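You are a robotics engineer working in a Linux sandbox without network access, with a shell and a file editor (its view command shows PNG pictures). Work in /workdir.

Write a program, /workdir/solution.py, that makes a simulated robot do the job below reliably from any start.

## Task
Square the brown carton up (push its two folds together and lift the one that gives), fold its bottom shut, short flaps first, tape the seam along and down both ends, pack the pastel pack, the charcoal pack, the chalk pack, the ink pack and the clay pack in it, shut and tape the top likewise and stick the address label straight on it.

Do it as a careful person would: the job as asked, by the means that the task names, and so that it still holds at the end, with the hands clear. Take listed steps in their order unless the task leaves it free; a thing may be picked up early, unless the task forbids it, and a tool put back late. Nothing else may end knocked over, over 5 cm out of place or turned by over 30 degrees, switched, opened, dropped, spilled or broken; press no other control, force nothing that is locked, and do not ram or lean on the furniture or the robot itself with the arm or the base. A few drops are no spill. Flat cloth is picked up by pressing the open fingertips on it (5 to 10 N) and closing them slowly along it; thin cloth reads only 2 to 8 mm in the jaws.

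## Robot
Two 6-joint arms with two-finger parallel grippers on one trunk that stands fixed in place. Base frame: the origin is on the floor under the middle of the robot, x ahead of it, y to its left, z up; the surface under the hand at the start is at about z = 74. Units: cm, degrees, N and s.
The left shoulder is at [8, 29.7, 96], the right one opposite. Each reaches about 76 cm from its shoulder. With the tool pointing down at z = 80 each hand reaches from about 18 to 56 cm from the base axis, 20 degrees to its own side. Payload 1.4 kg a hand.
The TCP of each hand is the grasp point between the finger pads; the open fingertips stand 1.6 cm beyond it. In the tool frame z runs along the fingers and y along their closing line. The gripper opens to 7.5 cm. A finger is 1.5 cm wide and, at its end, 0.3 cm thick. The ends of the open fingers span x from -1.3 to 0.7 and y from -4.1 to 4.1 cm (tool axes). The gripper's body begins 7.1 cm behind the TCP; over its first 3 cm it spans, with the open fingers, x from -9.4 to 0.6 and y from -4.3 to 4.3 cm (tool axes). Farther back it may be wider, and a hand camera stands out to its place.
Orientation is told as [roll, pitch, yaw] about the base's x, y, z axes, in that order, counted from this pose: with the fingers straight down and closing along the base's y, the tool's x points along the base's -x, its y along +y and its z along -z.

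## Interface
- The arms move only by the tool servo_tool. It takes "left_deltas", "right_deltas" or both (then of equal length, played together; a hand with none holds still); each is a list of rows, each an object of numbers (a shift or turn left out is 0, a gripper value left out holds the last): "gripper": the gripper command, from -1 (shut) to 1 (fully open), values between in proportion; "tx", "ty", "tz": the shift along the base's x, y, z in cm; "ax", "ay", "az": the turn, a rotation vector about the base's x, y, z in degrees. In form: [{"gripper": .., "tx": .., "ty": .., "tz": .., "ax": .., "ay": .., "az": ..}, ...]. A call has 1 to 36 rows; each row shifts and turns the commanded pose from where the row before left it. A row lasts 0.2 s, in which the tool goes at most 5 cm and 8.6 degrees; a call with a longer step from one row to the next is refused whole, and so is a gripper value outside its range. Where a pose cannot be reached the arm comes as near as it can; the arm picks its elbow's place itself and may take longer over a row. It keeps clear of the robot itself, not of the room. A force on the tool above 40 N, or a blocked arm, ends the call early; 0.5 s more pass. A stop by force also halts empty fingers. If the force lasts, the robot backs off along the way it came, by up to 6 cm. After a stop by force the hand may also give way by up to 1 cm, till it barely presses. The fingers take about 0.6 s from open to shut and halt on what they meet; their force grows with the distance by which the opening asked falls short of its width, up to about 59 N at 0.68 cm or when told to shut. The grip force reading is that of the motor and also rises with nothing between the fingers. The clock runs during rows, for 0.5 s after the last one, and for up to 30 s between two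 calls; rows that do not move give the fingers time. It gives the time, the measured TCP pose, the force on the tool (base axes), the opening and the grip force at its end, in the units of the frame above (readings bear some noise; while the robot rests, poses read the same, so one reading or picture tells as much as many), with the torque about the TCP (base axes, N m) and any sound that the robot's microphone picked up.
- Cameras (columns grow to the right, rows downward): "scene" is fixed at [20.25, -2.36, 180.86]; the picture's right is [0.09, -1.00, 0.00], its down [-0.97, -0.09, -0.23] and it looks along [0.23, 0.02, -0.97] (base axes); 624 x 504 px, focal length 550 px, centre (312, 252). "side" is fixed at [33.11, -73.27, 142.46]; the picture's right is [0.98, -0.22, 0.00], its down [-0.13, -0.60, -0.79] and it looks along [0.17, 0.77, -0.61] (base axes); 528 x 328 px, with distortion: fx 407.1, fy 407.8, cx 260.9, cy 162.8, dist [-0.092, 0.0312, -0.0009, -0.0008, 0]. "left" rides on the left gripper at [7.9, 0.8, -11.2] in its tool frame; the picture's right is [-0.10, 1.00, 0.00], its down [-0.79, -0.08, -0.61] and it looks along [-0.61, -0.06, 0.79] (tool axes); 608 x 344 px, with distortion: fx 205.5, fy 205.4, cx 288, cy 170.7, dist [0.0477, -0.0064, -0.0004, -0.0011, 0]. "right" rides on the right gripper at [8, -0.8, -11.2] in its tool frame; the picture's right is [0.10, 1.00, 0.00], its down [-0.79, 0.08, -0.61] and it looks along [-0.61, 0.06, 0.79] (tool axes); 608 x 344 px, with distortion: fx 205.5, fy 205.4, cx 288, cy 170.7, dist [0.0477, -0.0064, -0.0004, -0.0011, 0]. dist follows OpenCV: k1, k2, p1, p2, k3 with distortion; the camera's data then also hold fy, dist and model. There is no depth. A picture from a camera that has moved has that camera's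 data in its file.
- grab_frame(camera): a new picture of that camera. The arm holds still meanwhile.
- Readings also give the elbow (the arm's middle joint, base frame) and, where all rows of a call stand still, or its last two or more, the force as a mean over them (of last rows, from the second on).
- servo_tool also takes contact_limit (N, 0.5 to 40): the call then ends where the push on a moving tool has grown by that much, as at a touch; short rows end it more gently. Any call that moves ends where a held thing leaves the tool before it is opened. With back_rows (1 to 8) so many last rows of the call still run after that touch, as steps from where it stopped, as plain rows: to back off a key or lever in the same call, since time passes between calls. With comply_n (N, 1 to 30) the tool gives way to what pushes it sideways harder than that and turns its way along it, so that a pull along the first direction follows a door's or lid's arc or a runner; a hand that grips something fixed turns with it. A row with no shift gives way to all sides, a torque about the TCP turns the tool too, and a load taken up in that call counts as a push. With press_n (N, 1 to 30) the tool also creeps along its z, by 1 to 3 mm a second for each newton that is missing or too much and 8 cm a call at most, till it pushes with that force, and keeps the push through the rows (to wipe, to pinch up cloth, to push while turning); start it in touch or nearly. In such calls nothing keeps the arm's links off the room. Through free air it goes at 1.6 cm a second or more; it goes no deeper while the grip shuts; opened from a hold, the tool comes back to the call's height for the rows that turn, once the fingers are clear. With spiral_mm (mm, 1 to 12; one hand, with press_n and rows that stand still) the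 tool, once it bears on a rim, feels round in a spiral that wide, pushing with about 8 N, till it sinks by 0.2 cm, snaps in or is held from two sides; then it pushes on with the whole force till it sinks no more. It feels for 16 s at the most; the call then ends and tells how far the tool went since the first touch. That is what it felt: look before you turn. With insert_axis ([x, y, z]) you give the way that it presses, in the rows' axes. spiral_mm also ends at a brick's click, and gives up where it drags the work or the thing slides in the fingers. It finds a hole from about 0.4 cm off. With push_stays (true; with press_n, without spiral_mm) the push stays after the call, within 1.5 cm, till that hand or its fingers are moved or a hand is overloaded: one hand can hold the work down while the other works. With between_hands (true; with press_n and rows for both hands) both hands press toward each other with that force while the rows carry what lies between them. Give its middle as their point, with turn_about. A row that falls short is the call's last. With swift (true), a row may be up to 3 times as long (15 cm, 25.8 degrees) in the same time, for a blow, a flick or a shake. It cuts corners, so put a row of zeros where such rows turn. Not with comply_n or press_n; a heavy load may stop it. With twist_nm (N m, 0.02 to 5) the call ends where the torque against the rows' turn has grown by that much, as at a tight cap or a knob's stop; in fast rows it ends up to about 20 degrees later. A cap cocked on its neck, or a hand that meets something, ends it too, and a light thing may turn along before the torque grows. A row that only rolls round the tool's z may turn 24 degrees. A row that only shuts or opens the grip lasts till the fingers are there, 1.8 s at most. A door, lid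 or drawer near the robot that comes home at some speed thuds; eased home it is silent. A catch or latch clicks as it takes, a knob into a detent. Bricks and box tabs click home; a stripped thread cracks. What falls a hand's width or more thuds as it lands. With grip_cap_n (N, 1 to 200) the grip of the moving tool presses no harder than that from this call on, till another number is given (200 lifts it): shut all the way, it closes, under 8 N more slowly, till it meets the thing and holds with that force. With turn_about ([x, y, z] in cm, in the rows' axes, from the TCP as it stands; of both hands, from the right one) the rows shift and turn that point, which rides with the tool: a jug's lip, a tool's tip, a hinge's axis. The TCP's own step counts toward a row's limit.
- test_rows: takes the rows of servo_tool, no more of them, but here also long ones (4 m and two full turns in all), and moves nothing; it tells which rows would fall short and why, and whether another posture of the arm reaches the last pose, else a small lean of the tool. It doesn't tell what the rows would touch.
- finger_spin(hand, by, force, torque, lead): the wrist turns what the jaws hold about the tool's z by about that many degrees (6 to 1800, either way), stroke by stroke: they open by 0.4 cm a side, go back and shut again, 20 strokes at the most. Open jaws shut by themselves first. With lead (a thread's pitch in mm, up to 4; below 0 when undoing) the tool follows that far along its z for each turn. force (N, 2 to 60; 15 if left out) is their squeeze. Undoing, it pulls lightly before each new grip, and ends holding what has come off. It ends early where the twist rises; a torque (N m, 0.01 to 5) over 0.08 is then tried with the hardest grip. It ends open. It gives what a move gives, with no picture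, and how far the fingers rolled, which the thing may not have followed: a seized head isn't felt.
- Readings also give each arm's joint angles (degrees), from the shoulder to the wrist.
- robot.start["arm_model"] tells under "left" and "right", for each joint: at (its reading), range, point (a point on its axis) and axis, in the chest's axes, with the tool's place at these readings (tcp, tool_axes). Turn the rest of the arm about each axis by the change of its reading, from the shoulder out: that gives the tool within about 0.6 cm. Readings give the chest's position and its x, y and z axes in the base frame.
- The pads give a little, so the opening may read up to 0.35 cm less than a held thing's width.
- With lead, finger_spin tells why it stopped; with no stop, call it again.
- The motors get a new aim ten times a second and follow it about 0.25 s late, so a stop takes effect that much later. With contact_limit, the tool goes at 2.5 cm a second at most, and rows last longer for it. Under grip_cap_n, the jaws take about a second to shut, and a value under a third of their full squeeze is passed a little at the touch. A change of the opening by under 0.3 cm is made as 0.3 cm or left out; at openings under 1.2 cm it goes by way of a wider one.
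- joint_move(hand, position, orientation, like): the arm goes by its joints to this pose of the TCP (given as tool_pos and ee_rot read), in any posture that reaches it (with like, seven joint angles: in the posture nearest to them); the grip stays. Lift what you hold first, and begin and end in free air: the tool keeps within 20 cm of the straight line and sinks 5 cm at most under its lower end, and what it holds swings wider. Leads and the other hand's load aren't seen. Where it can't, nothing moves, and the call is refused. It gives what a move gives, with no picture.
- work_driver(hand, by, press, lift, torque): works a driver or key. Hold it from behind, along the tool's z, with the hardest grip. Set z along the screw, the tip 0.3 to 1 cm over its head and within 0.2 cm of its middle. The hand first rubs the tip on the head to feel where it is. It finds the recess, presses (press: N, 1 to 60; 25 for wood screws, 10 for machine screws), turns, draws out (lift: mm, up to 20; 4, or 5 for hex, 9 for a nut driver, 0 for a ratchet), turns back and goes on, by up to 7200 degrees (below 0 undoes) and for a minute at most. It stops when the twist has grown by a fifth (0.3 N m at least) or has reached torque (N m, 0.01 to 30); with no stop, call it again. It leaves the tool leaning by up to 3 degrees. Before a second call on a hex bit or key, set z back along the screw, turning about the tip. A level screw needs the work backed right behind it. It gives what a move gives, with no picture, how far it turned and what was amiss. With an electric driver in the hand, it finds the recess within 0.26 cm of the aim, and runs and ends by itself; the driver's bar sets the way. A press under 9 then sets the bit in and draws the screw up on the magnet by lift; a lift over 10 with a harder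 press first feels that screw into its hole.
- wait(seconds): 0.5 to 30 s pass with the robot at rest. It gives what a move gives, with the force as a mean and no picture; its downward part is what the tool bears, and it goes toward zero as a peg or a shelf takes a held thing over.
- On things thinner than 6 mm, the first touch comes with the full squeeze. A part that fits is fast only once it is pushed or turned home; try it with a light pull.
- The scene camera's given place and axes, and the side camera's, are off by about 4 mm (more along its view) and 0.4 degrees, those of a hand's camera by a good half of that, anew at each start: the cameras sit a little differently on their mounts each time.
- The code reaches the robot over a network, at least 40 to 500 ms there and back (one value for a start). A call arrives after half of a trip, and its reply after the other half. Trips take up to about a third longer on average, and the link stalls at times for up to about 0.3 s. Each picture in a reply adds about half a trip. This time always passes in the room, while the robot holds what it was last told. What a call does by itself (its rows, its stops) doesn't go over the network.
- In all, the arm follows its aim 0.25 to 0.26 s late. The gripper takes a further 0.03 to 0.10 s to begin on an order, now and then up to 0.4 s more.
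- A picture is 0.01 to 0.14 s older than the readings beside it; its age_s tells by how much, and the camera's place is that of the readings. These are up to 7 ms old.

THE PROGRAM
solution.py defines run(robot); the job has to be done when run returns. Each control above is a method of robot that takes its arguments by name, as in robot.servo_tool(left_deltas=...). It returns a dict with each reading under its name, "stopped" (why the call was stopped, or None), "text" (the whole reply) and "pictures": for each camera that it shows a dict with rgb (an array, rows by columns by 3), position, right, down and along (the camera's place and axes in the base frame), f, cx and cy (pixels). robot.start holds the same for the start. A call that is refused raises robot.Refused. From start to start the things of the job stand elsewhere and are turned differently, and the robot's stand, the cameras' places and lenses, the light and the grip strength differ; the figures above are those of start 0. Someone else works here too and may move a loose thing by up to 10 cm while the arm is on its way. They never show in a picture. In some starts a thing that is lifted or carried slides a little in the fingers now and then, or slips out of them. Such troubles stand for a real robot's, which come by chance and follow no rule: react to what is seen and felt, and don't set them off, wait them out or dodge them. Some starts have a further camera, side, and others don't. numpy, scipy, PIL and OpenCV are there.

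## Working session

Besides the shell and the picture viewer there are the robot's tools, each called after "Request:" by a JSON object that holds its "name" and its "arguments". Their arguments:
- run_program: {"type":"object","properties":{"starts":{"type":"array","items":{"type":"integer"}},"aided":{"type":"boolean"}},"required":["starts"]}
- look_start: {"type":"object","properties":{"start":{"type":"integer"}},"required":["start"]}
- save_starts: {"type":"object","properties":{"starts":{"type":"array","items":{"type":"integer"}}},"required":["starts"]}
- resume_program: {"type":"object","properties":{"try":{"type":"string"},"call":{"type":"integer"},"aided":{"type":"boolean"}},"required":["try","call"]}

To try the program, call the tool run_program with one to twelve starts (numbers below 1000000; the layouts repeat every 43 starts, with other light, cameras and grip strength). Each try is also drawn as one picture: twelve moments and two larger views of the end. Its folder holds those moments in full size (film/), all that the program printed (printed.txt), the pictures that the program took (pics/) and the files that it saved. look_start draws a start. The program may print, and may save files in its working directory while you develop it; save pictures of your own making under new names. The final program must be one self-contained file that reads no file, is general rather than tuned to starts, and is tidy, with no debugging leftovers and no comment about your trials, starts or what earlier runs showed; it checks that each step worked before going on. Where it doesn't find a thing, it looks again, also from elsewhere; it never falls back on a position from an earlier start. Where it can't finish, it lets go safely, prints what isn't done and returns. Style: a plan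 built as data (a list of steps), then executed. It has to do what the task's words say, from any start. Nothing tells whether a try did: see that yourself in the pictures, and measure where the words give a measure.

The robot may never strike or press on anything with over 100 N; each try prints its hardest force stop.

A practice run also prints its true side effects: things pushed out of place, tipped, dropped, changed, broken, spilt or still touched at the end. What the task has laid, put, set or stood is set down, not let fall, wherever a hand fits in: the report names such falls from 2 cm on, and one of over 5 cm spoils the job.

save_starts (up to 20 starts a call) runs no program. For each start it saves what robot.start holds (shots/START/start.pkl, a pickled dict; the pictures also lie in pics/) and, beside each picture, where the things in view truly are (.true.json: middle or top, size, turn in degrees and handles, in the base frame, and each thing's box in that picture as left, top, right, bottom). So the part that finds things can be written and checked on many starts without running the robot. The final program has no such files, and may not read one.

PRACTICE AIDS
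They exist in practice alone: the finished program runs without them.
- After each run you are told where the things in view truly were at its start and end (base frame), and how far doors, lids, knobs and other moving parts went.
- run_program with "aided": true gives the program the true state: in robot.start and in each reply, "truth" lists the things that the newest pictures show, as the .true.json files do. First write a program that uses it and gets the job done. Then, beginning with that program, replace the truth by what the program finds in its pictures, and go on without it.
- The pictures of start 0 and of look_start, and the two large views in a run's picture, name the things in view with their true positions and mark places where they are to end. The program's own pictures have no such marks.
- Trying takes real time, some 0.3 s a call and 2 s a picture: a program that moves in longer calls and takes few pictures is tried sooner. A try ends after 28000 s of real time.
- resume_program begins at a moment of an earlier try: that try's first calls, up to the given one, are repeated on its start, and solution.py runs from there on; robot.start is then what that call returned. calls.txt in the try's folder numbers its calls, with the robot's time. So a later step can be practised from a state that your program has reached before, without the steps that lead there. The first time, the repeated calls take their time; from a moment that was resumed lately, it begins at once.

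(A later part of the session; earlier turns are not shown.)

```bash
cd /workdir; cat parts/p0* parts/p1* parts/p4*
```

```text
"""Squares up, tapes, packs, shuts and labels the brown carton.

Lengths are in cm, angles in degrees and forces in N, in the robot's base frame.
A pose is a pair (point, rotation matrix).
"""
import re
from contextlib import suppress

import cv2
import numpy as np
from scipy.ndimage import distance_transform_edt, map_coordinates
from scipy.optimize import minimize
from scipy.spatial.transform import Rotation

X, Y, Z = np.eye(3)
DOWN = np.diag([-1.0, 1.0, -1.0])
SIDE = {"left": 1, "right": -1}
UNMOVED = (np.zeros(3), np.eye(3))
TABLE = 74.0


class Failed(Exception):
    """A step did not work. It tells how many steps back the work has to be taken up again."""

    def __init__(self, words, back=0):
        super().__init__(words)
        self.back = back


def vec(*values):
    return np.array(values, float)


def norm(v):
    return np.linalg.norm(v, axis=-1)


def unit(v):
    return v / norm(v)[..., None]


def sin(degrees):
    return np.sin(np.radians(degrees))


def cos(degrees):
    return np.cos(np.radians(degrees))


def heading(v):
    return np.degrees(np.arctan2(v[..., 1], v[..., 0]))


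def wrap(degrees, period=360):
    return (degrees + period / 2) % period - period / 2


def turn(axis, degrees):
    return Rotation.from_rotvec(np.multiply.outer(np.radians(degrees), unit(axis))).as_matrix()


def turn_between(a, b):
    return Rotation.from_matrix(b @ a.T).as_rotvec(degrees=True)


def frame(z, x):
    """The rotation whose z axis is z and whose x axis is nearest to x."""
    z = unit(z)
    y = unit(np.cross(z, x))
    return np.stack([np.cross(y, z), y, z], -1)


def at_height(point, z):
    return vec(point[0], point[1], z)


def shifted(pose, by):
    return pose[0] + by, pose[1]


def backed(pose, by):
    """The pose drawn back along its fingers."""
    return pose[0] - by * pose[1][:, 2], pose[1]


def compose(outer, inner):
    return outer[0] + outer[1] @ inner[0], outer[1] @ inner[1]


def undo(pose):
    return -pose[0] @ pose[1], pose[1].T


def placing(spot, point, rotation):
    """The pose that puts a spot given in tool axes on a point."""
    return point - rotation @ spot, rotation


# ---------------------------------------------------------------- the arms

UPPER_ARM, FOREARM, WRIST, HAND, HAND_OFFSET, ELBOW_KINK = 26.4, 25.22, 7.4, 16.63, 4.4, 13.76
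JOINT_LOW, JOINT_HIGH = vec(-148, -88, 27, -88, 2, -118), vec(173, 118, 175, 88, 178, 118)
JOINT_STIFFNESS = vec(80, 80, 80, 10, 10, 10) * 100
OPEN, NO_LOAD, OUT_OF_REACH = 7.5, np.zeros((0, 4)), "out of reach"


def arm_base(hand):
    return vec(6, 30 * SIDE[hand], 96)


def forward(hand, q):
    """Tool point, tool axes and the chain shoulder, elbow, wrist, hand for joint angles (..., 6)."""
    s = SIDE[hand]
    q1, q2, q3, q4, q5, q6 = (q[..., i, None] for i in range(6))
    out = cos(q1) * X - s * sin(q1) * Y
    side = np.cross(Z, out)
    shoulder = arm_base(hand) + 2 * out
    elbow = shoulder + UPPER_ARM * (sin(q2) * out + cos(q2) * Z)
    wrist = elbow + FOREARM * (sin(q2 + q3 - ELBOW_KINK) * out + cos(q2 + q3 - ELBOW_KINK) * Z)
    link = sin(q2 + q3 + q4) * out + cos(q2 + q3 + q4) * Z
    root = wrist + WRIST * link
    z = sin(q5) * link - s * cos(q5) * side
    across = sin(q5) * side + s * cos(q5) * link
    y = cos(q6) * across - s * sin(q6) * np.cross(z, across)
    x = np.cross(y, z)
    return root + HAND * z + HAND_OFFSET * x, np.stack([x, y, z], -1), (shoulder, elbow, wrist, root)


def inverse(hand, point, rotation):
    """Joint angles for poses, and their margin in degrees; an arm near full stretch has little margin, too."""
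    s = SIDE[hand]
    x, y, z = (rotation[..., i] for i in range(3))
    d = point - HAND * z - HAND_OFFSET * x - arm_base(hand)
    out = unit(d * (1, 1, 0))
    side = np.cross(Z, out)
    swing = np.degrees(np.arcsin(np.clip((z * side).sum(-1), -1, 1)))
    pitch = np.degrees(np.arctan2(-z[..., 2], (z * out).sum(-1)))
    link = cos(pitch)[..., None] * out - sin(pitch)[..., None] * Z
    u, v = (d * out).sum(-1) - 2 - WRIST * cos(pitch), d[..., 2] + WRIST * sin(pitch)
    span = np.hypot(u, v)
    bend = np.degrees(np.arccos(np.clip((span ** 2 - UPPER_ARM ** 2 - FOREARM ** 2) / (2 * UPPER_ARM * FOREARM), -1, cos(14.5))))
    q2 = np.degrees(np.arctan2(u, v) - np.arctan2(FOREARM * sin(bend), UPPER_ARM + FOREARM * cos(bend)))
    q3 = bend + ELBOW_KINK
    across = cos(swing)[..., None] * side - sin(swing)[..., None] * link
    roll = np.degrees(np.arctan2((np.cross(across, y) * z).sum(-1), (across * y).sum(-1)))
    q = np.stack([-s * heading(d), q2, q3, pitch - q2 - q3 + 90, 90 + s * swing, -s * roll], -1)
    slack = UPPER_ARM + FOREARM - span
    return q, np.minimum(np.minimum(q - JOINT_LOW, JOINT_HIGH - q).min(-1), 2.5 * (slack - 0.4))


def stacked(poses):
    return np.array([pose[0] for pose in poses]), np.array([pose[1] for pose in poses])


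def truly(hand, q, errors):
    """The pose of an arm that reads these joint angles, given the errors of its six joints and of its place."""
    return shifted(forward(hand, q + errors[:6]), errors[6:])


def told(hand, points, rotations, errors):
    """The joint angles that an arm with these errors reads at true poses."""
    return inverse(hand, points - errors[6:], rotations)[0] - errors[:6]


def commands(hand, poses, errors):
    """What to ask of an arm with these errors; at a joint's limit, the tool's turn gives way."""
    points, rotations = stacked(poses)
    for _ in range(3):
        q = np.clip(told(hand, points, rotations, errors), JOINT_LOW + 1, JOINT_HIGH - 1)
        rotations = truly(hand, q, errors)[1]
    return list(zip(*forward(hand, q)[:2]))


def pushing(hand, pose, spot, force):
    """The aim with which the soft joints bring a spot of the tool to bear with this force at this pose."""
    q = inverse(hand, *pose)[0]
    point, rotation, _ = forward(hand, q + np.vstack([np.zeros(6), 0.01 * np.eye(6)]))
    spots = point + rotation @ spot
    torque = (spots[1:] - spots[0]) @ force / np.radians(0.01)
    return forward(hand, np.clip(q + np.degrees(torque / JOINT_STIFFNESS), JOINT_LOW + 1, JOINT_HIGH - 1))[:2]


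def bearing(hand, spot, point, rotation, force):
    """The aim with which a spot of the tool bears on a point with this force."""
    return pushing(hand, placing(spot, point, rotation), spot, force)


def hand_balls(width):
    """Balls (x, y, z, radius) in tool axes that fill the gripper and its camera."""
    finger = [(-0.3, 0.2, 1.0, 0.6), (-0.6, 0.3, -0.8, 1.0), (-2.2, 0.3, -1.0, 0.7), (-0.8, 0.7, -3.2, 1.3),
              (-3.8, 0.5, -3.4, 1.2), (-1.0, 0.9, -5.8, 1.5), (-4.0, 0.8, -5.8, 1.5), (-6.6, 0.6, -6.0, 1.3)]
    balls = [(x, s * (y + width / 2), z, r) for x, y, z, r in finger for s in (-1, 1)]
    balls += [(x, y, -8.8, 1.8) for x in (-1.2, -4.4, -7.6) for y in (-3, 0, 3)]
    balls += [(-4.4, 0, -12.5, 3.3), (1.5, 0, -12, 1.0), (4.5, 0, -12, 1.0), (8.5, 0, -12.2, 2.0)]
    return np.array(balls)


def arm_balls(hand, q, balls):
    """Centres (..., n, 3) and radii (n) of the balls of a whole arm."""
    point, rotation, (shoulder, elbow, wrist, root) = forward(hand, q)
    motor = root + 5.2 * np.cross(unit(root - wrist), unit(np.cross(Z, wrist - arm_base(hand))))
    links = [elbow + f * (wrist - elbow) for f in (0, 0.25, 0.5, 0.75, 1)] + [root, motor, (shoulder + elbow) / 2]
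    tool = point[..., None, :] + balls[:, :3] @ np.swapaxes(rotation, -1, -2)
    return np.concatenate([np.stack(links, -2), tool], -2), np.r_[5, 4, 3.6, 3.6, 4, 4, 3.4, 4.5, balls[:, 3]]


def block(centre, half, rotation=np.eye(3)):
    return vec(*centre), rotation, vec(*half)


def block_distance(solid, points):
    centre, rotation, half = solid
    d = np.abs((points - centre) @ rotation) - half
    return norm(np.maximum(d, 0)) + np.minimum(d.max(-1), 0)


BODY = {"body plate": block((-4, 0, 82.5), (20.5, 45, 3.7)), "body mast": block((-4.4, 0, 130), (2.5, 2.5, 45)),
        **{f"body {hand}": block(arm_base(hand) - 4 * Z, (5, 4.5, 7.2)) for hand in SIDE}}


def body_gap(hand, q, balls):
    """The least gap between an arm and the robot's body, or between its hand and its own upper arm."""
    centres, radii = arm_balls(hand, q, balls)
    shoulder, elbow = (point[..., None, :] for point in forward(hand, q)[2][:2])
    tool = centres[..., -len(balls):, :] - shoulder
    share = np.clip((tool * (elbow - shoulder)).sum(-1, keepdims=True) / UPPER_ARM ** 2, 0, 1)
    gaps = [block_distance(solid, centres) - radii for solid in BODY.values()]
    return np.concatenate(gaps + [norm(tool - share * (elbow - shoulder)) - balls[:, 3] - 3.3], -1).min(-1)


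def part_way(a, b, share):
    return a[0] + share * (b[0] - a[0]), Rotation.from_rotvec(share * turn_between(a[1], b[1]), degrees=True).as_matrix() @ a[1]


def paced(hand, way):
    """A pose for each row of a way through four sets of joint angles, slower at its ends."""
    f = np.linspace(0, 3, 241)
    q = np.array([np.interp(f, range(4), joint) for joint in way.T]).T
    points, rotations, _ = forward(hand, q)
    spins = Rotation.from_matrix(rotations[1:] @ np.swapaxes(rotations[:-1], 1, 2)).magnitude()
    rows = np.max([norm(np.diff(points, axis=0)) / 4.6, np.degrees(spins) / 8, np.abs(np.diff(q, axis=0)).max(1) / 10], 0)
    rows = np.r_[0, np.cumsum(rows * np.interp(f[1:], (0, 0.3, 2.6, 3), (1.6, 1, 1, 1.8)) + 1e-6)]
    marks = np.interp(np.linspace(0, rows[-1], int(rows[-1]) + 2)[1:], rows, f)
    return list(zip(*forward(hand, np.array([np.interp(marks, range(4), joint) for joint in way.T]).T)[:2]))


class Rig:
    """Moves the arms, and knows what they must keep clear of."""

    def __init__(self, robot):
        self.robot, self.reading, self.sounds = robot, robot.start, ""
        self.adrift = set()
        self.errors = dict.fromkeys(SIDE, np.zeros(9))
        self.aim, self.asked = ({hand: self.read_pose(hand) for hand in SIDE} for _ in range(2))
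        self.held, self.load = dict.fromkeys(SIDE), dict.fromkeys(SIDE, NO_LOAD)
        self.solids = {"table": block((80, 0, TABLE - 5), (70, 120, 5)), **BODY}
        self.random = np.random.default_rng(0)

    def read_pose(self, hand):
        rotation = Rotation.from_euler("xyz", self.reading[hand + "_ee_rot"], degrees=True).as_matrix()
        return vec(*self.reading[hand + "_tool_pos"]), rotation @ DOWN

    def corrected(self, hand, pose):
        return truly(hand, inverse(hand, *pose)[0], self.errors[hand])

    def pose(self, hand):
        return self.corrected(hand, self.read_pose(hand))

    def spot(self, hand, spot):
        point, rotation = self.pose(hand)
        return point + rotation @ spot

    def width(self, hand):
        return self.reading[hand + "_width"]

    def force(self, hand):
        return vec(*self.reading[hand + "_force"])

    def hold(self, hand, name, balls=NO_LOAD):
        """Keeps what a hand carries, and its bulk as balls in tool axes."""
        self.held[hand], self.load[hand] = name, balls

    def call(self, control, **arguments):
        reply = getattr(self.robot, control)(**arguments)
        self.sounds += "".join(line for line in reply["text"].splitlines() if "heard" in line)
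        if "left_tool_pos" in reply:
            self.reading = reply
        return reply

    def wait(self, seconds):
        self.call("wait", seconds=seconds)

    def rows(self, hand, path):
        """The rows that lead a hand through poses, and what it has been asked after each."""
        rows, asked = [], [self.asked[hand]]
        for pose in commands(hand, path, self.errors[hand]):
            shift, spin = pose[0] - asked[-1][0], turn_between(asked[-1][1], pose[1])
            share = 1 / max(1, norm(shift) / 4.95, norm(spin) / 8.5)
            rows.append(dict(zip(("tx", "ty", "tz", "ax", "ay", "az"), (share * np.r_[shift, spin]).round(4).tolist())))
            asked.append(part_way(asked[-1], pose, share))
        return rows, asked[1:]

    def play(self, paths, widths=None, hold=0, may_stop=False, **options):
        """Runs the hands through lists of poses, a row each. Where they may stop, it tells why they did.

        A hand that grazes the edge of its reach goes on from there.
        """
        count, done, lost = max(len(path) for path in paths.values()) + hold, 0, 0
        paths = {hand: path + path[-1:] * (count - len(path)) for hand, path in paths.items()}
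        while done < count:
            parts = {hand: self.rows(hand, path[done:done + 36]) for hand, path in paths.items()}
            for hand, width in (widths or {}).items():
                parts[hand][0][0]["gripper"] = float(np.clip(2 * width / OPEN - 1, -1, 1))
            reply = self.call("servo_tool", **{hand + "_deltas": rows for hand, (rows, _) in parts.items()}, **options)
            short = re.search(r"(left|right) hand out of reach.*?row (\d+):.*?short by ([\d.]+) cm and ([\d.]+)", reply["text"])
            played, stop = int(short[2]) if short else min(36, count - done), reply["stopped"]
            done += played
            for hand, (_, asked) in parts.items():
                self.aim[hand], self.asked[hand] = paths[hand][done - 1], asked[played - 1]
            if short and not stop:
                self.adrift.add(short[1])
                lost += float(short[3]) + float(short[4]) / 5 + 0.2
                stop = OUT_OF_REACH if lost > 3 or "other arm" in short[0] else None
            if stop:
                for hand in paths:
                    self.aim[hand], self.asked[hand] = self.pose(hand), self.read_pose(hand)
                if may_stop:
                    return stop
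                raise Failed(f"the move was stopped: {stop}")
        return None

    def rejoin(self, hand):
        """Brings a hand that has fallen short back to where it was asked to be; it has to be in free air."""
        if hand in self.adrift:
            point, rotation = self.asked[hand]
            with suppress(self.robot.Refused):
                self.call("joint_move", hand=hand, position=point.tolist(), like=self.reading[hand + "_joint angles"],
                          orientation=Rotation.from_matrix(rotation @ DOWN).as_euler("xyz", degrees=True).tolist())
                self.adrift.remove(hand)

    def follow(self, ways, speed=3.0, spin=7.0, **options):
        """Moves the hands together on straight lines through lists of poses."""
        paths = {hand: [self.aim[hand]] for hand in ways}
        for goals in zip(*ways.values()):
            count = 1
            for hand, goal in zip(ways, goals):
                last = paths[hand][-1]
                joints = np.abs(inverse(hand, *goal)[0] - inverse(hand, *last)[0]).max()
                count = max(count, norm(goal[0] - last[0]) / speed, norm(turn_between(last[1], goal[1])) / spin, joints / 9)
            for hand, goal in zip(ways, goals):
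                last = paths[hand][-1]
                paths[hand] += [part_way(last, goal, share) for share in np.linspace(0, 1, int(count + 1.9999))[1:]]
        return self.play({hand: path[1:] for hand, path in paths.items()}, **options)
< truncated lines 354-374 >
...[hand_balls(self.width(hand) if width is None else width), self.load[hand]])
        centres, radii = arm_balls(hand, q, balls)
        gaps = [(block_distance(solid, centres) - radii).min(-1) for name, solid in self.solids.items()
                if not name.startswith(ignore)]
        gaps.append(body_gap(hand, told(hand, *forward(hand, q)[:2], self.errors[hand]), balls[:len(hand_balls(0))]) - 0.7)
        if other:
            far = "right" if hand == "left" else "left"
            balls = np.vstack([hand_balls(self.width(far)), self.load[far]])
            others, sizes = arm_balls(far, inverse(far, *self.pose(far))[0], balls)
            squares = (centres ** 2).sum(-1)[..., None] + (others ** 2).sum(-1) - 2 * centres @ others.T
            gaps.append((np.sqrt(np.maximum(squares, 0)) - radii[:, None] - sizes).min((-1, -2)) - 3.5)
        return np.min(gaps, 0)

    def route(self, hand, goal, width):
        """Joint angles through which an arm gets to a pose with room to spare."""
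        (start, _), (end, margin) = inverse(hand, *self.aim[hand]), inverse(hand, *goal)
        if margin < 0:
            raise Failed(f"the {hand} arm cannot reach {goal[0].round()}")
        ends = self.clearance(hand, np.array([start, end]), width)
        f = np.linspace(0, 1, 25)
        wanted = np.minimum(3, np.minimum(ends[0] - 0.3 + 8 * f, ends[1] - 0.3 + 8 * (1 - f)))
        mix = np.array([np.interp(f, (0, 1 / 3, 2 / 3, 1), row) for row in np.eye(4)]).T
        best, cost, spread = start + np.linspace(0, 1, 4)[:, None] * (end - start), np.inf, 0
        for spread in (0, 15, 25, 25, 15, 30, 10, 20, 10, 30, 10, 5):
            ways = best + np.zeros((60 if spread else 1, 1, 1))
            ways[:, 1:3] += spread * self.random.normal(size=(len(ways), 1, 6)) * (0.7, 1, 1, 1, 1, 0.5)
            ways[:, 1:3] += spread * self.random.normal(size=(len(ways), 2, 6)) * 0.4
            ways[:, 1:3] = np.clip(ways[:, 1:3], JOINT_LOW + (5, 60, 32, 2, 8, 0), JOINT_HIGH - (5, 5, 4, 2, 8, 0))
            lack = np.maximum(wanted - self.clearance(hand, mix @ ways, width), 0).max(-1)
            costs = 400 * lack + np.abs(np.diff(ways, axis=1)).max(-1).sum(-1)
            if costs.min() < cost:
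                best, cost, short = ways[costs.argmin()], costs.min(), lack[costs.argmin()]
            if short < 0.2:
                break
        if short > 2:
            raise Failed(f"the {hand} arm finds no free way to {goal[0].round()}")
        return best

    def travel(self, hand, goal, width=None, hold=0):
        """Moves a hand through free air, round what is in the way."""
        for _ in range(3):
            way = self.route(hand, goal, None if width is None else max(width, self.width(hand)))
            stop = self.play({hand: paced(hand, way)}, None if width is None else {hand: width}, hold, may_stop=True)
            if stop != OUT_OF_REACH:
                break
        if stop:
            raise Failed(f"the move was stopped: {stop}")
        if self.clearance(hand, way[-1], width) > 2:
            self.rejoin(hand)



# ---------------------------------------------------------------- looking round

TIP = vec(0, 0, 1.6)
PARKED = {"left": (vec(11, 11, 99), turn(Z, -80) @ DOWN), "right": (vec(11, -47, 99), turn(Z, -80) @ DOWN)}
ASIDE = (vec(30, 28, 97), turn(Z, -40) @ DOWN)
# Joint angles, the same for both arms: high ones to search from, and unlike ones that show how far the joints are off.
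LOOKOUTS = np.array([(0, 0, 82, 86, 90, 0), (25, 12, 72, 84, 90, -5), (15, -18, 100, 84, 90, 35)])
POSTURES = np.array([(-7, 41, 75, 75, 38, 0), (8, 17, 103, 34, 62, 67), (43, 24, 84, 55, 72, 89), (55, 25, 92, 68, 117, 41),
                     (20, 7, 117, 46, 91, 37), (34, -4, 134, 25, 113, -20), (29, 12, 112, 65, 95, -75), (21, 31, 77, 61, 91, -35)])
LASTING_ERRORS, PASSING_ERRORS = vec(1.5, 1.5, 1.5, 4, 2.5, 3, 2, 1.2, 0.8), vec(0.25, 0.25, 0.25, 0.6, 0.6, 0.5, 0.1, 0.1, 0.1)


def leaning(towards, lean, roll=0):
    """Tool axes with the fingers leant from straight down towards a heading; unrolled, the camera is underneath."""
    return turn(Z, towards) @ turn(Y, -lean) @ DOWN @ turn(Z, roll)


def margin(hand, *poses):
    return inverse(hand, *stacked(poses))[1].min()


def footprint(place, size, z=TABLE + 1):
    """Points that cover a thing's outline at a height."""
    return on(place, [(x * size[0], y * size[1], 0) for x in np.linspace(-0.5, 0.5, 5) for y in (-0.5, 0, 0.5)], z)


class Job(Rig):
    """The robot with what it knows of the things."""

    def __init__(self, robot):
        super().__init__(robot)
        self.front, self.work, self.pack_taken_at, self.loosened, self.places, self.kept_free = None, None, None, False, {}, []
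        self.crease, self.flaps, self.anchors, self.grasp, self.skew = BOTTOM_UP, dict.fromkeys(FLAPS, 0), set(), None, 0
        self.solids["wall"] = block((50, 47, 110), (90, 5, 60))
        self.solids["things"] = block((60, 0, TABLE), (45, 70, 8))

    def picture(self, camera):
        return self.call("grab_frame", camera=camera)["pictures"][camera]

    def view(self, camera="scene"):
        picture = self.picture(camera)
        return View(picture, self, compose(self.pose(camera), undo(self.read_pose(camera))) if camera in SIDE else UNMOVED)

    def views(self, name):
        """Looks at a thing: first as the arms are, then with them out of the way, then from elsewhere."""
        yield self.view()
        self.park(*[hand for hand in SIDE if not self.held[hand]])
        yield self.view()
        if "side" in self.robot.start["pictures"]:
            yield self.view("side")
        hand = "right" if name in ("gun", "label") else "left"
        for q in LOOKOUTS:
            if not self.held[hand] and self.clearance(hand, q) > 2:
                self.travel(hand, forward(hand, q)[:2], hold=2)
                yield self.view(hand)

    def park(self, *hands):
        for hand in hands:
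            if norm(self.aim[hand][0] - PARKED[hand][0]) > 3:
                self.travel(hand, PARKED[hand])

    def room(self, hand, poses, width=0, ignore=()):
        """The least joint margin and the least gap of an arm at these poses."""
        q, margins = inverse(hand, *stacked(poses))
        return margins.min(), self.clearance(hand, q, width, ignore, other=False).min() if margins.min() > 0 else 0

    def gap(self, points, *ignore):
        return min(block_distance(solid, points).min() for name, solid in self.solids.items() if not name.startswith(("table", *ignore)))

    def note(self, name, place):
        """Keeps a thing's place, and its bulk as something to keep clear of."""
        self.places[name] = place
        if name in PACKS:
            self.solids[name] = standing(place, PACKS[name][1])
        elif name == "flat":
            self.solids["carton"] = standing(place, (37.5, 25, 1.2))
        elif name == "tube":
            self.solids["carton"] = standing(place, (23.5, 25, 15.8))
        elif name == "carton":
            self.solids["carton"] = standing(place, (22.8, 15.8, self.crease + LID - TABLE + FLAP * cos(min(self.flaps.values()))))
        elif name == "label":
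            self.solids["feeder"] = standing((*on(place, (2.6, 0, 0))[:2], place[2]), (12, 12, LABEL_Z - TABLE))
        elif name == "gun":
            self.solids["gun handle"] = standing((*on(place, (1, 0, 0))[:2], place[2]), (14, 2.4, 4.5))
            for yaw in (0, 60, 120):
                self.solids[f"gun roll {yaw}"] = standing((*on(place, ROLL)[:2], yaw), (9.8, 5.6, 5.6))
            self.solids["gun nose"] = standing((*on(place, (21, -2, 0))[:2], place[2]), (7.5, 5.5, 5.8))

    def forget(self, name):
        self.solids = {key: solid for key, solid in self.solids.items() if not key.startswith(name)}

    def on_table(self, spot):
        return self.front < spot[0] < self.front + 55 and -25 < spot[1] < 55 and all(
            block_distance(self.solids[name], at_height(spot, TABLE + 2)) > -1 for name in ("wall", "board", "carton") if name in self.solids)

    def seek(self, view, name):
        """Looks for a thing in one picture, and notes it. Tells whether it was seen."""
        if name in PACKS:
            view.blank(*[(centre, rotation, half + 0.8) for key, (centre, rotation, half) in self.solids.items() if key.startswith(("feeder", "gun"))])
            place = find_pack(view, name, self.on_table)
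        elif name == "tube":
            place = find_brown(view, tube_shape, self.places[name], 0.5)
        elif name == "carton":
            place = find_brown(view, lambda values: carton_shape(values, self.crease, self.flaps), self.places[name])
        elif name == "label":
            place = find_label(view)
        else:
            place = {"flat": find_flat, "gun": find_gun}[name](view, self.places.get(name))
        dbg(self, "seek", name, place)
        if place is not None:
            self.note(name, place)
        return place is not None

    def find(self, name):
        if not any(self.seek(view, name) for view in self.views(name)):
            raise Failed(f"the {name} is nowhere to be seen")
        return self.places[name]

    def seek_near(self, name):
        """Looks at a pack with the left hand's camera, else from elsewhere. Tells how far it is from where it was."""
        known, here = self.places[name], self.aim["left"]
        place = find_pack(self.view("left"), name, lambda spot: around(known, 18)(spot) and self.on_table(spot))
        dbg(self, "seek near", name, place)
        if place is None:
            self.park("left")
            place = self.find(name)
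            self.travel("left", here, hold=1)
        self.note(name, place)
        return norm((place - known)[:2])

    def moved(self, name, by=1.5):
        """Looks again as the arms are, and tells whether a thing is no longer where it was."""
        known = self.places[name]
        return self.seek(self.view(), name) and max(norm(self.places[name][:2] - known[:2]), abs(self.places[name][2] - known[2]) / 5) > by


class Sighting:
    """A hand camera's picture, which tells how far the outlines of things on the mat lie from where they should."""

    def __init__(self, hand, pose, view):
        self.hand, self.view, self.q = hand, view, inverse(hand, *pose)[0]
        self.mount = compose(undo(pose), (view.origin, view.axes))
        mat, hidden = (view.colours == COLOURS.index("mat")).astype(np.uint8), view.colours == HIDDEN
        mat = cv2.morphologyEx(cv2.morphologyEx(mat, cv2.MORPH_OPEN, np.ones((3, 3))), cv2.MORPH_CLOSE, np.ones((3, 3)))
        hidden[[0, -1]] = hidden[:, [0, -1]] = True
        mat = mat[tuple(distance_transform_edt(hidden, return_indices=True)[1])] > 0
        self.inside = cv2.GaussianBlur(np.where(mat, distance_transform_edt(mat) - 0.5, 0.5 - distance_transform_edt(~mat)), (0, 0), 1)
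        self.free = distance_transform_edt(~hidden)

    def sample(self, image, points, errors):
        """A picture's values at points, for an arm with these errors."""
        self.view.origin, self.view.axes = compose(truly(self.hand, self.q, errors), self.mount)
        return map_coordinates(image, self.view.project(points).T[::-1], order=1, mode="nearest")

    def misses(self, solids, errors):
        """How far inside the mat the solids' outlines lie, in pixels, and how that grows with each error."""
        parts = [corners(solid) for solid in solids]
        points = np.vstack([np.linspace(part[i], part[i ^ bit], int(norm(part[i] - part[i ^ bit]) / 1.2) + 2)[1:-1]
                            for part in parts for i in range(8) for bit in (1, 2, 4) if i & bit])
        points = points[(self.sample(self.free, points, errors) > 3) & (self.view.depth(points) > 3)]
        points = points[self.sample(cv2.distanceTransform(self.view.outline(parts), cv2.DIST_L2, 3), points, errors) < 1.1]
        slopes = [self.sample(self.inside, points, errors + step) - self.sample(self.inside, points, errors - step) for step in np.eye(9) / 10]
        return self.sample(self.inside, points, errors), 5 * np.array(slopes).T


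def fit_errors(sightings, flat, packs):
    """How far an arm's joints and place are off, and the share of the outlines that then fits.

    Each posture has errors of its own besides, from play and sag.
    """
    spread = np.r_[LASTING_ERRORS, np.tile(PASSING_ERRORS, len(sightings))]
    values, pick = np.zeros(len(spread)), np.eye(len(spread)).reshape(-1, 9, len(spread))
    for scale in np.geomspace(40, 1, 24):
        normal, pull, fitting = np.diag(spread ** -2), -values / spread ** 2, []
        for each, mix in zip(sightings, pick[0] + pick[1:]):
            misses, slopes = each.misses(flat + packs * int(scale < 6), mix @ values)
            weighted = (slopes @ mix).T / (1 + (misses / scale) ** 2) ** 2 / (2 * min(scale, 10)) ** 2
            normal, pull = normal + weighted @ slopes @ mix, pull - weighted @ misses
            fitting += list(abs(misses) < 2)
        values += np.linalg.solve(normal, pull)
    return values[:9], sum(fitting) / max(len(fitting), 200)


def calibrate(job, hand):
    """Looks at the things in several postures, and so learns where a hand truly is."""
    sightings = []
    for q in POSTURES:
        job.travel(hand, forward(hand, q)[:2], width=0, hold=2)
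        picture = job.picture(hand)
        sightings.append(Sighting(hand, job.read_pose(hand), View(picture, job)))
    job.park(hand)
    errors, fitting = fit_errors(sightings, flat_panels(job.places["flat"]), [job.solids[name] for name in PACKS])
    dbg(job, "errors", errors, 100 * fitting)
    if job.moved("flat", 0.8) or fitting < 0.35:
        raise Failed(f"the {hand} hand's pictures do not agree with the scene camera's")
    job.errors[hand] = errors
    job.aim[hand] = job.corrected(hand, job.asked[hand])


def choose_work_place(job):
    """The spot where the carton can turn freely, in good reach and with room for the gun's nose at its right end."""
    def cost(spot):
        outline = np.vstack([footprint((*spot, yaw), (22.8, 15.8)) for yaw in (90, 120, TAPING_YAW)])
        nose = on((*spot, TAPING_YAW), [(s, 0, 5) for s in (-14, -17)], TABLE)
        return (norm((spot - (40.5, 0)) * (1, 0.7)) + 4 * max(0, job.front + 9.5 - spot[0])
                + 4 * max(0, 2 - job.gap(outline, "carton", "body", "gun", *PACKS)) + 4 * max(0, 3 - job.gap(nose, "carton", "gun", *PACKS)))

    return min((vec(x, y) for x in np.arange(39, 44, 0.5) for y in np.arange(-2, 2.6, 0.5)), key=cost)


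def survey(job):
    """Finds the room and all the things."""
    job.park(*SIDE)
    view = job.view()
    job.front, solids = find_room(view)
    job.solids.update(solids)
    for name in [name for name in ("flat", "label", "gun", *PACKS) if not job.seek(view, name)]:
        job.find(name)
    job.forget("things")
    job.work = choose_work_place(job)
    job.kept_free = [(job.work, 16)]
    dbg(job, "work", job.work, job.front)
```

```bash
cd /workdir; cat parts/p5*; sed -n 255,282p parts/p1*
```

```text
# ---------------------------------------------------------------- squaring the carton and standing it up

JAWS, PITCH = 3.5, 15
SHUT_TIP, OUTER_TIP = vec(-0.3, 0, 1.6), vec(-0.3, JAWS / 2, 1.6)
FOLDING_YAW, TAPING_YAW = 105, 153


def fold_axes(hand, yaw, lean, pitch=0):
    """Tool axes for a fold. A hand that would lean towards the robot is pitched forward, to spare its wrist."""
    pitch = max(pitch, max(88 - yaw, 0) * max(lean - 30, 0) / 22)
    return turn(Z, yaw - 90) @ turn(X, -lean * SIDE[hand]) @ turn(Y, -pitch) @ DOWN


def notch(angle):
    """Where a corner of this angle lies between the half open fingers."""
    return vec(-0.3, 0, 1.6 - JAWS / 2 * cos(angle / 2) / sin(angle / 2))


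def beside_folds(place, aside, up):
    along, across = axes(place)
    middle = at_height(place, TABLE + up) + aside * across
    return {hand: placing(SHUT_TIP, middle + 20 * side * along, fold_axes(hand, place[2], 32 * (side > 0))) for hand, side in SIDE.items()}


def fold_room(job, place, *ignore):
    """How cramped the hands are at the folds of the flat carton, and how far from their middle that is least."""
    def cramp(aside):
        rooms = [job.room(hand, [pose, shifted(pose, 4 * Z)], 0, ("table", "carton", *ignore))
                 for hand, pose in beside_folds(place, aside, 0).items()]
        return sum(max(15 - joints, 0) / 3 + 3 * max(1.6 - gap, 0) for joints, gap in rooms) + 0.3 * abs(aside), aside

    return min(cramp(aside) for aside in (-3, -1.5, 0, 1.5, 3))


def cheapest(options, cost, further):
    """The option with the least sum of two costs; the further one is slow, and worked out only where it can matter."""
    best, least = None, np.inf
    for value, option in sorted(((cost(option), option) for option in options), key=lambda item: item[0]):
        if value < least and (total := value + further(option)) < least:
            best, least = option, total
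    return best


def choose_flat_place(job, *ignore):
    """The place where the flat carton lies clear of the other things, with room for the hands at both its folds."""
    def cost(place):
        outline = np.vstack([footprint(place, (37.5, wide)) for wide in (12, 25)])
        return (0.15 * norm((place - job.places["flat"]) * (1, 1, 0.3)) + 0.1 * norm((place - (job.work[0], 0, 90)) * (1, 0.7, 0.5))
                + max(0, job.front + 11 - place[0]) + 3 * max(0, 1.5 - job.gap(outline, "carton", "body", *ignore, *PACKS))
                + max(0, -min(block_distance(job.solids[name], outline).min() for name in PACKS)))

    places = [job.places["flat"]] + [vec(x, y, yaw) for x in range(34, 48, 2) for y in range(-9, 6, 2) for yaw in (84, 91, 98)]
    return cheapest(places, cost, lambda place: fold_room(job, place, *ignore)[0])


def slide_flat(job):
    """Slides the flat carton under two fingertips, where its folds are hard to get at."""
    def tips(place, up=0):
        points = {hand: on(place, (11 * side, aside, 1.2 + up), TABLE) for hand, side in SIDE.items()}
        return {hand: placing(TIP, point, leaning(heading(point - arm_base(hand)), 18)) for hand, point in points.items()}

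    def press(place, push):
        job.follow({hand: [pushing(hand, pose, TIP, push - 5 * Z)] for hand, pose in tips(place).items()}, speed=1, hold=1)

    for _ in range(3):
        place = job.find("flat")
        goal, aside = choose_flat_place(job), np.clip(place[0] - 39, -6, 7)
        dbg(job, "flat goal", place, goal, vec(*fold_room(job, place)), vec(*fold_room(job, goal)))
        if fold_room(job, place)[0] < fold_room(job, goal)[0] + 1.2 and astray(place, goal) < 2:
            return
        for hand, pose in tips(place, 4).items():
            job.travel(hand, pose, width=0, hold=1)
        if not job.moved("flat"):
            job.follow({hand: [pose] for hand, pose in tips(place).items()}, speed=1)
            press(place, 0 * Z)
            press(goal, 2 * unit(at_height(goal - place, 0) + 1e-6 * X))
            job.follow({hand: [job.pose(hand), shifted(job.pose(hand), 5 * Z)] for hand in SIDE}, speed=1.5)
            job.note("flat", goal)
            job.park(*SIDE)
            view = job.view()
            for name in PACKS:
                job.seek(view, name)


def reach_folds(job):
    """Sets the shut fingertips on the table beside the two folds. Tells how far from their middle they are."""
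    for _ in range(3):
        aside = fold_room(job, job.places["flat"])[1]
        for hand, pose in beside_folds(job.places["flat"], aside, 7).items():
            job.travel(hand, pose, width=0, hold=1)
        if not job.moved("flat"):
            break
    for up, speed in ((2, 1.2), (-0.6, 0.3)):
        job.follow({hand: [shifted(pose, job.aim[hand][0] - job.pose(hand)[0])]
                    for hand, pose in beside_folds(job.places["flat"], aside, up).items()}, speed, hold=1)
    dbg(job, "touch", aside, fold_room(job, job.places["flat"])[0], [job.spot(hand, SHUT_TIP) for hand in SIDE], job.force("left"), job.force("right"))
    if max(job.spot(hand, SHUT_TIP)[2] for hand in SIDE) > TABLE + 1.5:
        raise Failed("a fingertip found no room beside its fold")
    return aside


class Folds:
    """Pushes the flat carton's folds together between a fingertip of each hand."""

    def __init__(self, job, spot):
        self.job, self.spots, self.yaw = job, {"left": spot, "right": SHUT_TIP}, job.places["flat"][2]
        self.along = axes(job.places["flat"])[0]
        self.left = self.tip("left")
        self.right = at_height(self.left - 37.4 * self.along, self.tip("right")[2] + 0.1)

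    def tip(self, hand):
        return self.job.spot(hand, self.spots[hand])

    def squeeze(self, force, lean, tilt=0, down=0):
        """Pushes with the left fold lifted to a tilt, and tells how far apart the fingertips are."""
        left = self.left - 37 * (1 - cos(tilt)) * self.along + 37 * sin(tilt) * Z
        push = force * unit(self.right - left)
        self.job.follow({"left": [bearing("left", self.spots["left"], left, fold_axes("left", self.yaw, lean), push - down * Z)],
                         "right": [self.pusher(-push)]}, speed=1, spin=3, hold=1)
        return norm(self.tip("left") - self.tip("right"))

    def pusher(self, force):
        return bearing("right", SHUT_TIP, self.right, fold_axes("right", self.yaw, 0), force - Z)

    def buckle(self, lean, down):
        """Pushes ever harder while lifting the left fold. Tells whether it gave."""
        self.job.line("right", self.pusher(3 * self.along), speed=1, hold=1)
        gaps = [self.squeeze(7, lean, down=down)]
        dbg(self.job, "height", self.tip("left")[2] - self.left[2])
        self.left, self.right = self.tip("left"), self.tip("right")
        for force in range(8, 27, 3):
            gaps.append(self.squeeze(force, lean + 25, 18))
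            if gaps[-1] < max(gaps) - 1:
                break
        dbg(self.job, "gaps", force, vec(*gaps), "truth")
        return 1 < max(gaps) - gaps[-1] < 3.5

    def lay_down(self, lean):
        self.squeeze(5, lean + 25, 18)
        self.left, self.right = self.left - 2 * self.along, self.right - 2 * self.along
        self.squeeze(4, lean, 1)
        self.left, self.right = self.left + 1.2 * self.along + 0.3 * Z, self.right - 0.8 * self.along
        self.squeeze(0, lean, 1)


def raise_tip(job, height):
    level = job.pose("left")[0][2] + height
    for _ in range(10):
        if level - job.pose("left")[0][2] > 0.07:
            job.shift("left", Z * min(level - job.pose("left")[0][2] + 0.15, 0.5), hold=1)


def loosen(job, height):
    """Makes the creases give for the first time: a fingertip at this height has to meet the left fold at its very hinge."""
    raise_tip(job, height)
    folds = Folds(job, SHUT_TIP)
    gave = folds.buckle(32, 0 if height else 2)
    folds.lay_down(32)
    return gave


def straddle_fold(job, floor):
    """Brings the left hand's half open fingers over the left fold, the outer one just over the table."""
    tip, yaw = job.spot("left", SHUT_TIP), job.places["flat"][2]
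    over, down = (placing(OUTER_TIP, at_height(tip, floor + up), fold_axes("left", yaw, 15)) for up in (3, 0.2))
    job.line("left", shifted(job.aim["left"], 3 * Z), over, width=JAWS, hold=2)
    job.line("left", shifted(down, job.aim["left"][0] - job.pose("left")[0]), speed=0.5, hold=1)
    job.settle("left", down[0], 0.15)
    dbg(job, "straddled", job.spot("left", OUTER_TIP)[2] - floor, "truth")


def wall_way(yaw, angle):
    return cos(angle) * axes((0, 0, yaw))[0] + sin(angle) * Z


def lying_spot(job):
    return vec(min(job.work[0], job.front + 22.5), job.work[1], TABLE)


def on_corner(foot, yaw, angle, seat, push=None):
    """The left hand's aim with the lifted fold between its fingers, and its force; the right fold is at the foot."""
    corner = foot + 15.3 * wall_way(yaw, 0) + 22.2 * wall_way(yaw, angle)
    force = min(12, 0.15 * norm(foot - corner) / sin(angle)) * unit(foot - corner) if push is None else push * wall_way(yaw, angle + 90)
    force, share = force - seat * wall_way(yaw, angle), min(1, (angle - 35) / 45)
    rotation = fold_axes("left", yaw, min(60, 90 - angle / 2), PITCH * share)
    return bearing("left", (1 - share) * OUTER_TIP + share * notch(angle), corner, rotation, force), force


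def open_up(job, aside):
    """Opens the buckled carton while sliding it to the work place. Tells where its right fold then is."""
    start, first = at_height(job.spot("right", SHUT_TIP), TABLE + 0.6), job.places["flat"][2]
    end = lying_spot(job) + vec(aside, -4, 0.6)
    lag, lead = 0 * Z, 0 * Z
    for angle, share, lean, up, seat, push in ((50, 0.2, 4, 0.2, 1, None), (65, 0.55, 15, 0.5, 1, None), (74, 0.8, 23, 0.8, 1, None),
                                               (82, 1, 28, 1, 1, None), (88, 1, 30, 1, 3, 1.5)):
        foot, yaw = start + share * (end - start), first + share * (90 - first)
        aim, force = on_corner(foot + 0.7 * lag * (1, 1, 0), yaw, angle, seat, push)
        pusher = bearing("right", SHUT_TIP, foot + up * Z + lead, fold_axes("right", yaw, lean), (0.7 - force @ wall_way(yaw, 0)) * wall_way(yaw, 0) - 0.7 * Z)
        job.follow({"left": [aim], "right": [pusher]}, speed=1.5, spin=3)
        lag = job.spot("right", SHUT_TIP) - foot - up * Z
        lead = np.clip(lead - lag * (0, 0.3, 0.7), (0, -1, -0.3), (0, 2.5, 1))
        dbg(job, "opening", angle, lag, lead, "truth")
    foot = at_height(job.spot("right", SHUT_TIP), TABLE + 0.5)
    job.line("left", on_corner(foot, 90, 88, 3, 1.5)[0], speed=1.5)
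    job.shift("right", 5 * Z - 6 * Y, speed=2)
    job.solids["carton"] = standing((foot[0] - aside, foot[1] + HALF_SHORT, 90), (16.5, 25, 22.8))
    job.park("right")
    return foot


def set_creases(job, foot):
    """Pushes the carton past square and onto a long side, and holds it there till its creases have set. It springs back to square."""
    def on_top(aside, z, angle, force):
        return bearing("left", OUTER_TIP, at_height(foot - aside * Y, z), fold_axes("left", 90, 5 + angle / 2, PITCH), -force * Z)

    job.places["tube"] = vec(lying_spot(job)[0], foot[1] - 3, 90)
    job.line("left", *[on_corner(foot, 90, angle, 3, 1.5)[0] for angle in (105, 120, 132)], speed=2, spin=4)
    dbg(job, "leant", job.spot("left", notch(132)) - foot, "truth")
    for aside in (0, 2, 3.5, 4.5, 5, 6, 7, 8, 9):
        job.line("left", on_top(aside, job.spot("left", OUTER_TIP)[2] - 0.5, 45, 6), speed=1.2, spin=4, hold=1)
        dbg(job, "tipping", aside, job.spot("left", OUTER_TIP) - foot, job.force("left"))
        if job.spot("left", OUTER_TIP)[2] < TABLE + 12:
            break
    job.wait(20)
    tip = job.spot("left", OUTER_TIP)
    dbg(job, "bent", tip - foot, "truth")
    rising = [on_top(10.7 + (foot[1] - tip[1] - 10.7) * cos(angle) / cos(45), max(foot[2] + 15.3 * sin(angle), tip[2]), angle, force)
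              for angle, force in ((60, 2), (75, 0), (90, 0))]
    job.line("left", *rising, shifted(rising[-1], 5 * Z), speed=1.5, hold=2)
    job.note("tube", vec(lying_spot(job)[0], tip[1], 90))
    if tip[2] < TABLE + 9:
        raise Failed("the carton got away while its creases were bent")


def square(job):
    if "tube" in job.places and job.seek(job.view(), "tube"):
        return
    for height in (0, 0.3, 0.45):
        slide_flat(job)
        aside = reach_folds(job)
        floor = job.spot("left", SHUT_TIP)[2]
        job.loosened = job.loosened or loosen(job, height)
        if job.loosened:
            straddle_fold(job, floor)
            folds = Folds(job, OUTER_TIP)
            if folds.buckle(15, 0):
                set_creases(job, open_up(job, aside))
                job.find("tube")
                return
            folds.lay_down(15)
            job.loosened = False
        job.follow({hand: [shifted(job.aim[hand], 7 * Z)] for hand in SIDE})
    raise Failed("neither fold gave")


def flap_pinch(centre, yaw, tipped, lead, depth=5):
    """The pose that holds the upper flap of the lying carton when that is tipped up by an angle."""
    body = turn(Z, yaw - 90) @ turn(Y, tipped)
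    flap = body @ turn(Y, lead)
    return placing(TIP, centre + body @ vec(-4.7, 2.5, 7.5) - (FLAP - depth) * flap[:, 0], flap @ turn(Z, -48) @ frame(X, Y))


def stand_up(job):
    """Takes the carton by a bottom flap and stands it on its top flaps."""
    def entering(depth, lead, up):
        point, rotation = flap_pinch(centre, yaw, 0, 0, depth)
        return placing(TIP, point + rotation @ TIP + up * Z, turn(axes(place)[0], lead) @ rotation)

    job.park("right")
    if "carton" in job.places and not job.seek(job.view(), "tube"):
        job.find("carton")
        return
    for _ in range(3):
        place = job.places["tube"]
        centre, yaw = at_height(place, TABLE + HALF_SHORT + 0.1) + 2 * HALF_SHORT * cos(place[3]) * axes(place)[0], place[2]
        job.travel("left", entering(-3, 25, 2), width=OPEN, hold=1)
        if not job.moved("tube", 2):
            break
    job.line("left", entering(4.5, 20, 0.7), speed=1.5, hold=1)
    job.grip("left", 0, grip_cap_n=200)
    dbg(job, "pinched", job.width("left"), "truth")
    if not 0.1 < job.width("left") < 1:
        raise Failed("the fingers missed the flap")
    job.places["carton"], path = vec(*job.work, FOLDING_YAW), []
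    for tipped in range(10, 91, 8):
        share = np.interp(tipped, (16, 70), (0, 1))
        at = at_height(centre + share * (at_height(job.work, 0) - centre), TABLE + 2.5 + 12.5 * sin(tipped) + HALF_SHORT * cos(tipped))
        path.append(flap_pinch(at, yaw + share * (FOLDING_YAW - yaw), tipped, np.interp(tipped, (10, 45, 90), (15, 5, 10)), 4.5))
    job.line("left", *path, speed=2.5, spin=5, hold=2)
    dbg(job, "hung", "truth")
    stood = at_height(job.work, 86.4)
    job.line("left", flap_pinch(stood + 0.2 * Z, FOLDING_YAW, 90, 4, 4.5), flap_pinch(stood, FOLDING_YAW, 90, 0, 4.5), speed=1, spin=3, hold=1)
    job.grip("left", 3.75)
    job.line("left", flap_pinch(stood, FOLDING_YAW, 90, 0, -2.5), speed=2, hold=1)
    job.note("carton", job.places["carton"])
    job.find("carton")
                paths[hand] += [part_way(last, goal, share) for share in np.linspace(0, 1, int(count + 1.9999))[1:]]
        return self.play({hand: path[1:] for hand, path in paths.items()}, **options)

    def line(self, hand, *poses, width=None, **options):
        return self.follow({hand: poses}, widths=None if width is None else {hand: width}, **options)

    def shift(self, hand, by, **options):
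        return self.line(hand, shifted(self.aim[hand], by), **options)

    def grip(self, hand, width, **options):
        if self.line(hand, self.aim[hand], width=width, hold=3, may_stop=True, **options):
            self.wait(0.5)

    def settle(self, hand, point, within=0.2, tries=2):
        """Takes out what friction and load leave between the tool and a point."""
        for _ in range(tries):
            error = point - self.pose(hand)[0]
            if norm(error) > within:
                self.shift(hand, error, hold=1)

    def clearance(self, hand, q, width=None, ignore=(), other=True):
        """The least gap between an arm, with its load, and the solids and the other arm."""
        balls = np.vstack([hand_balls(self.width(hand) if width is None else width), self.load[hand]])
        centres, radii = arm_balls(hand, q, balls)
        gaps = [(block_distance(solid, centres) - radii).min(-1) for name, solid in self.solids.items()
                if not name.startswith(ignore)]
        gaps.append(body_gap(hand, told(hand, *forward(hand, q)[:2], self.errors[hand]), balls[:len(hand_balls(0))]) - 0.7)
        if other:
```

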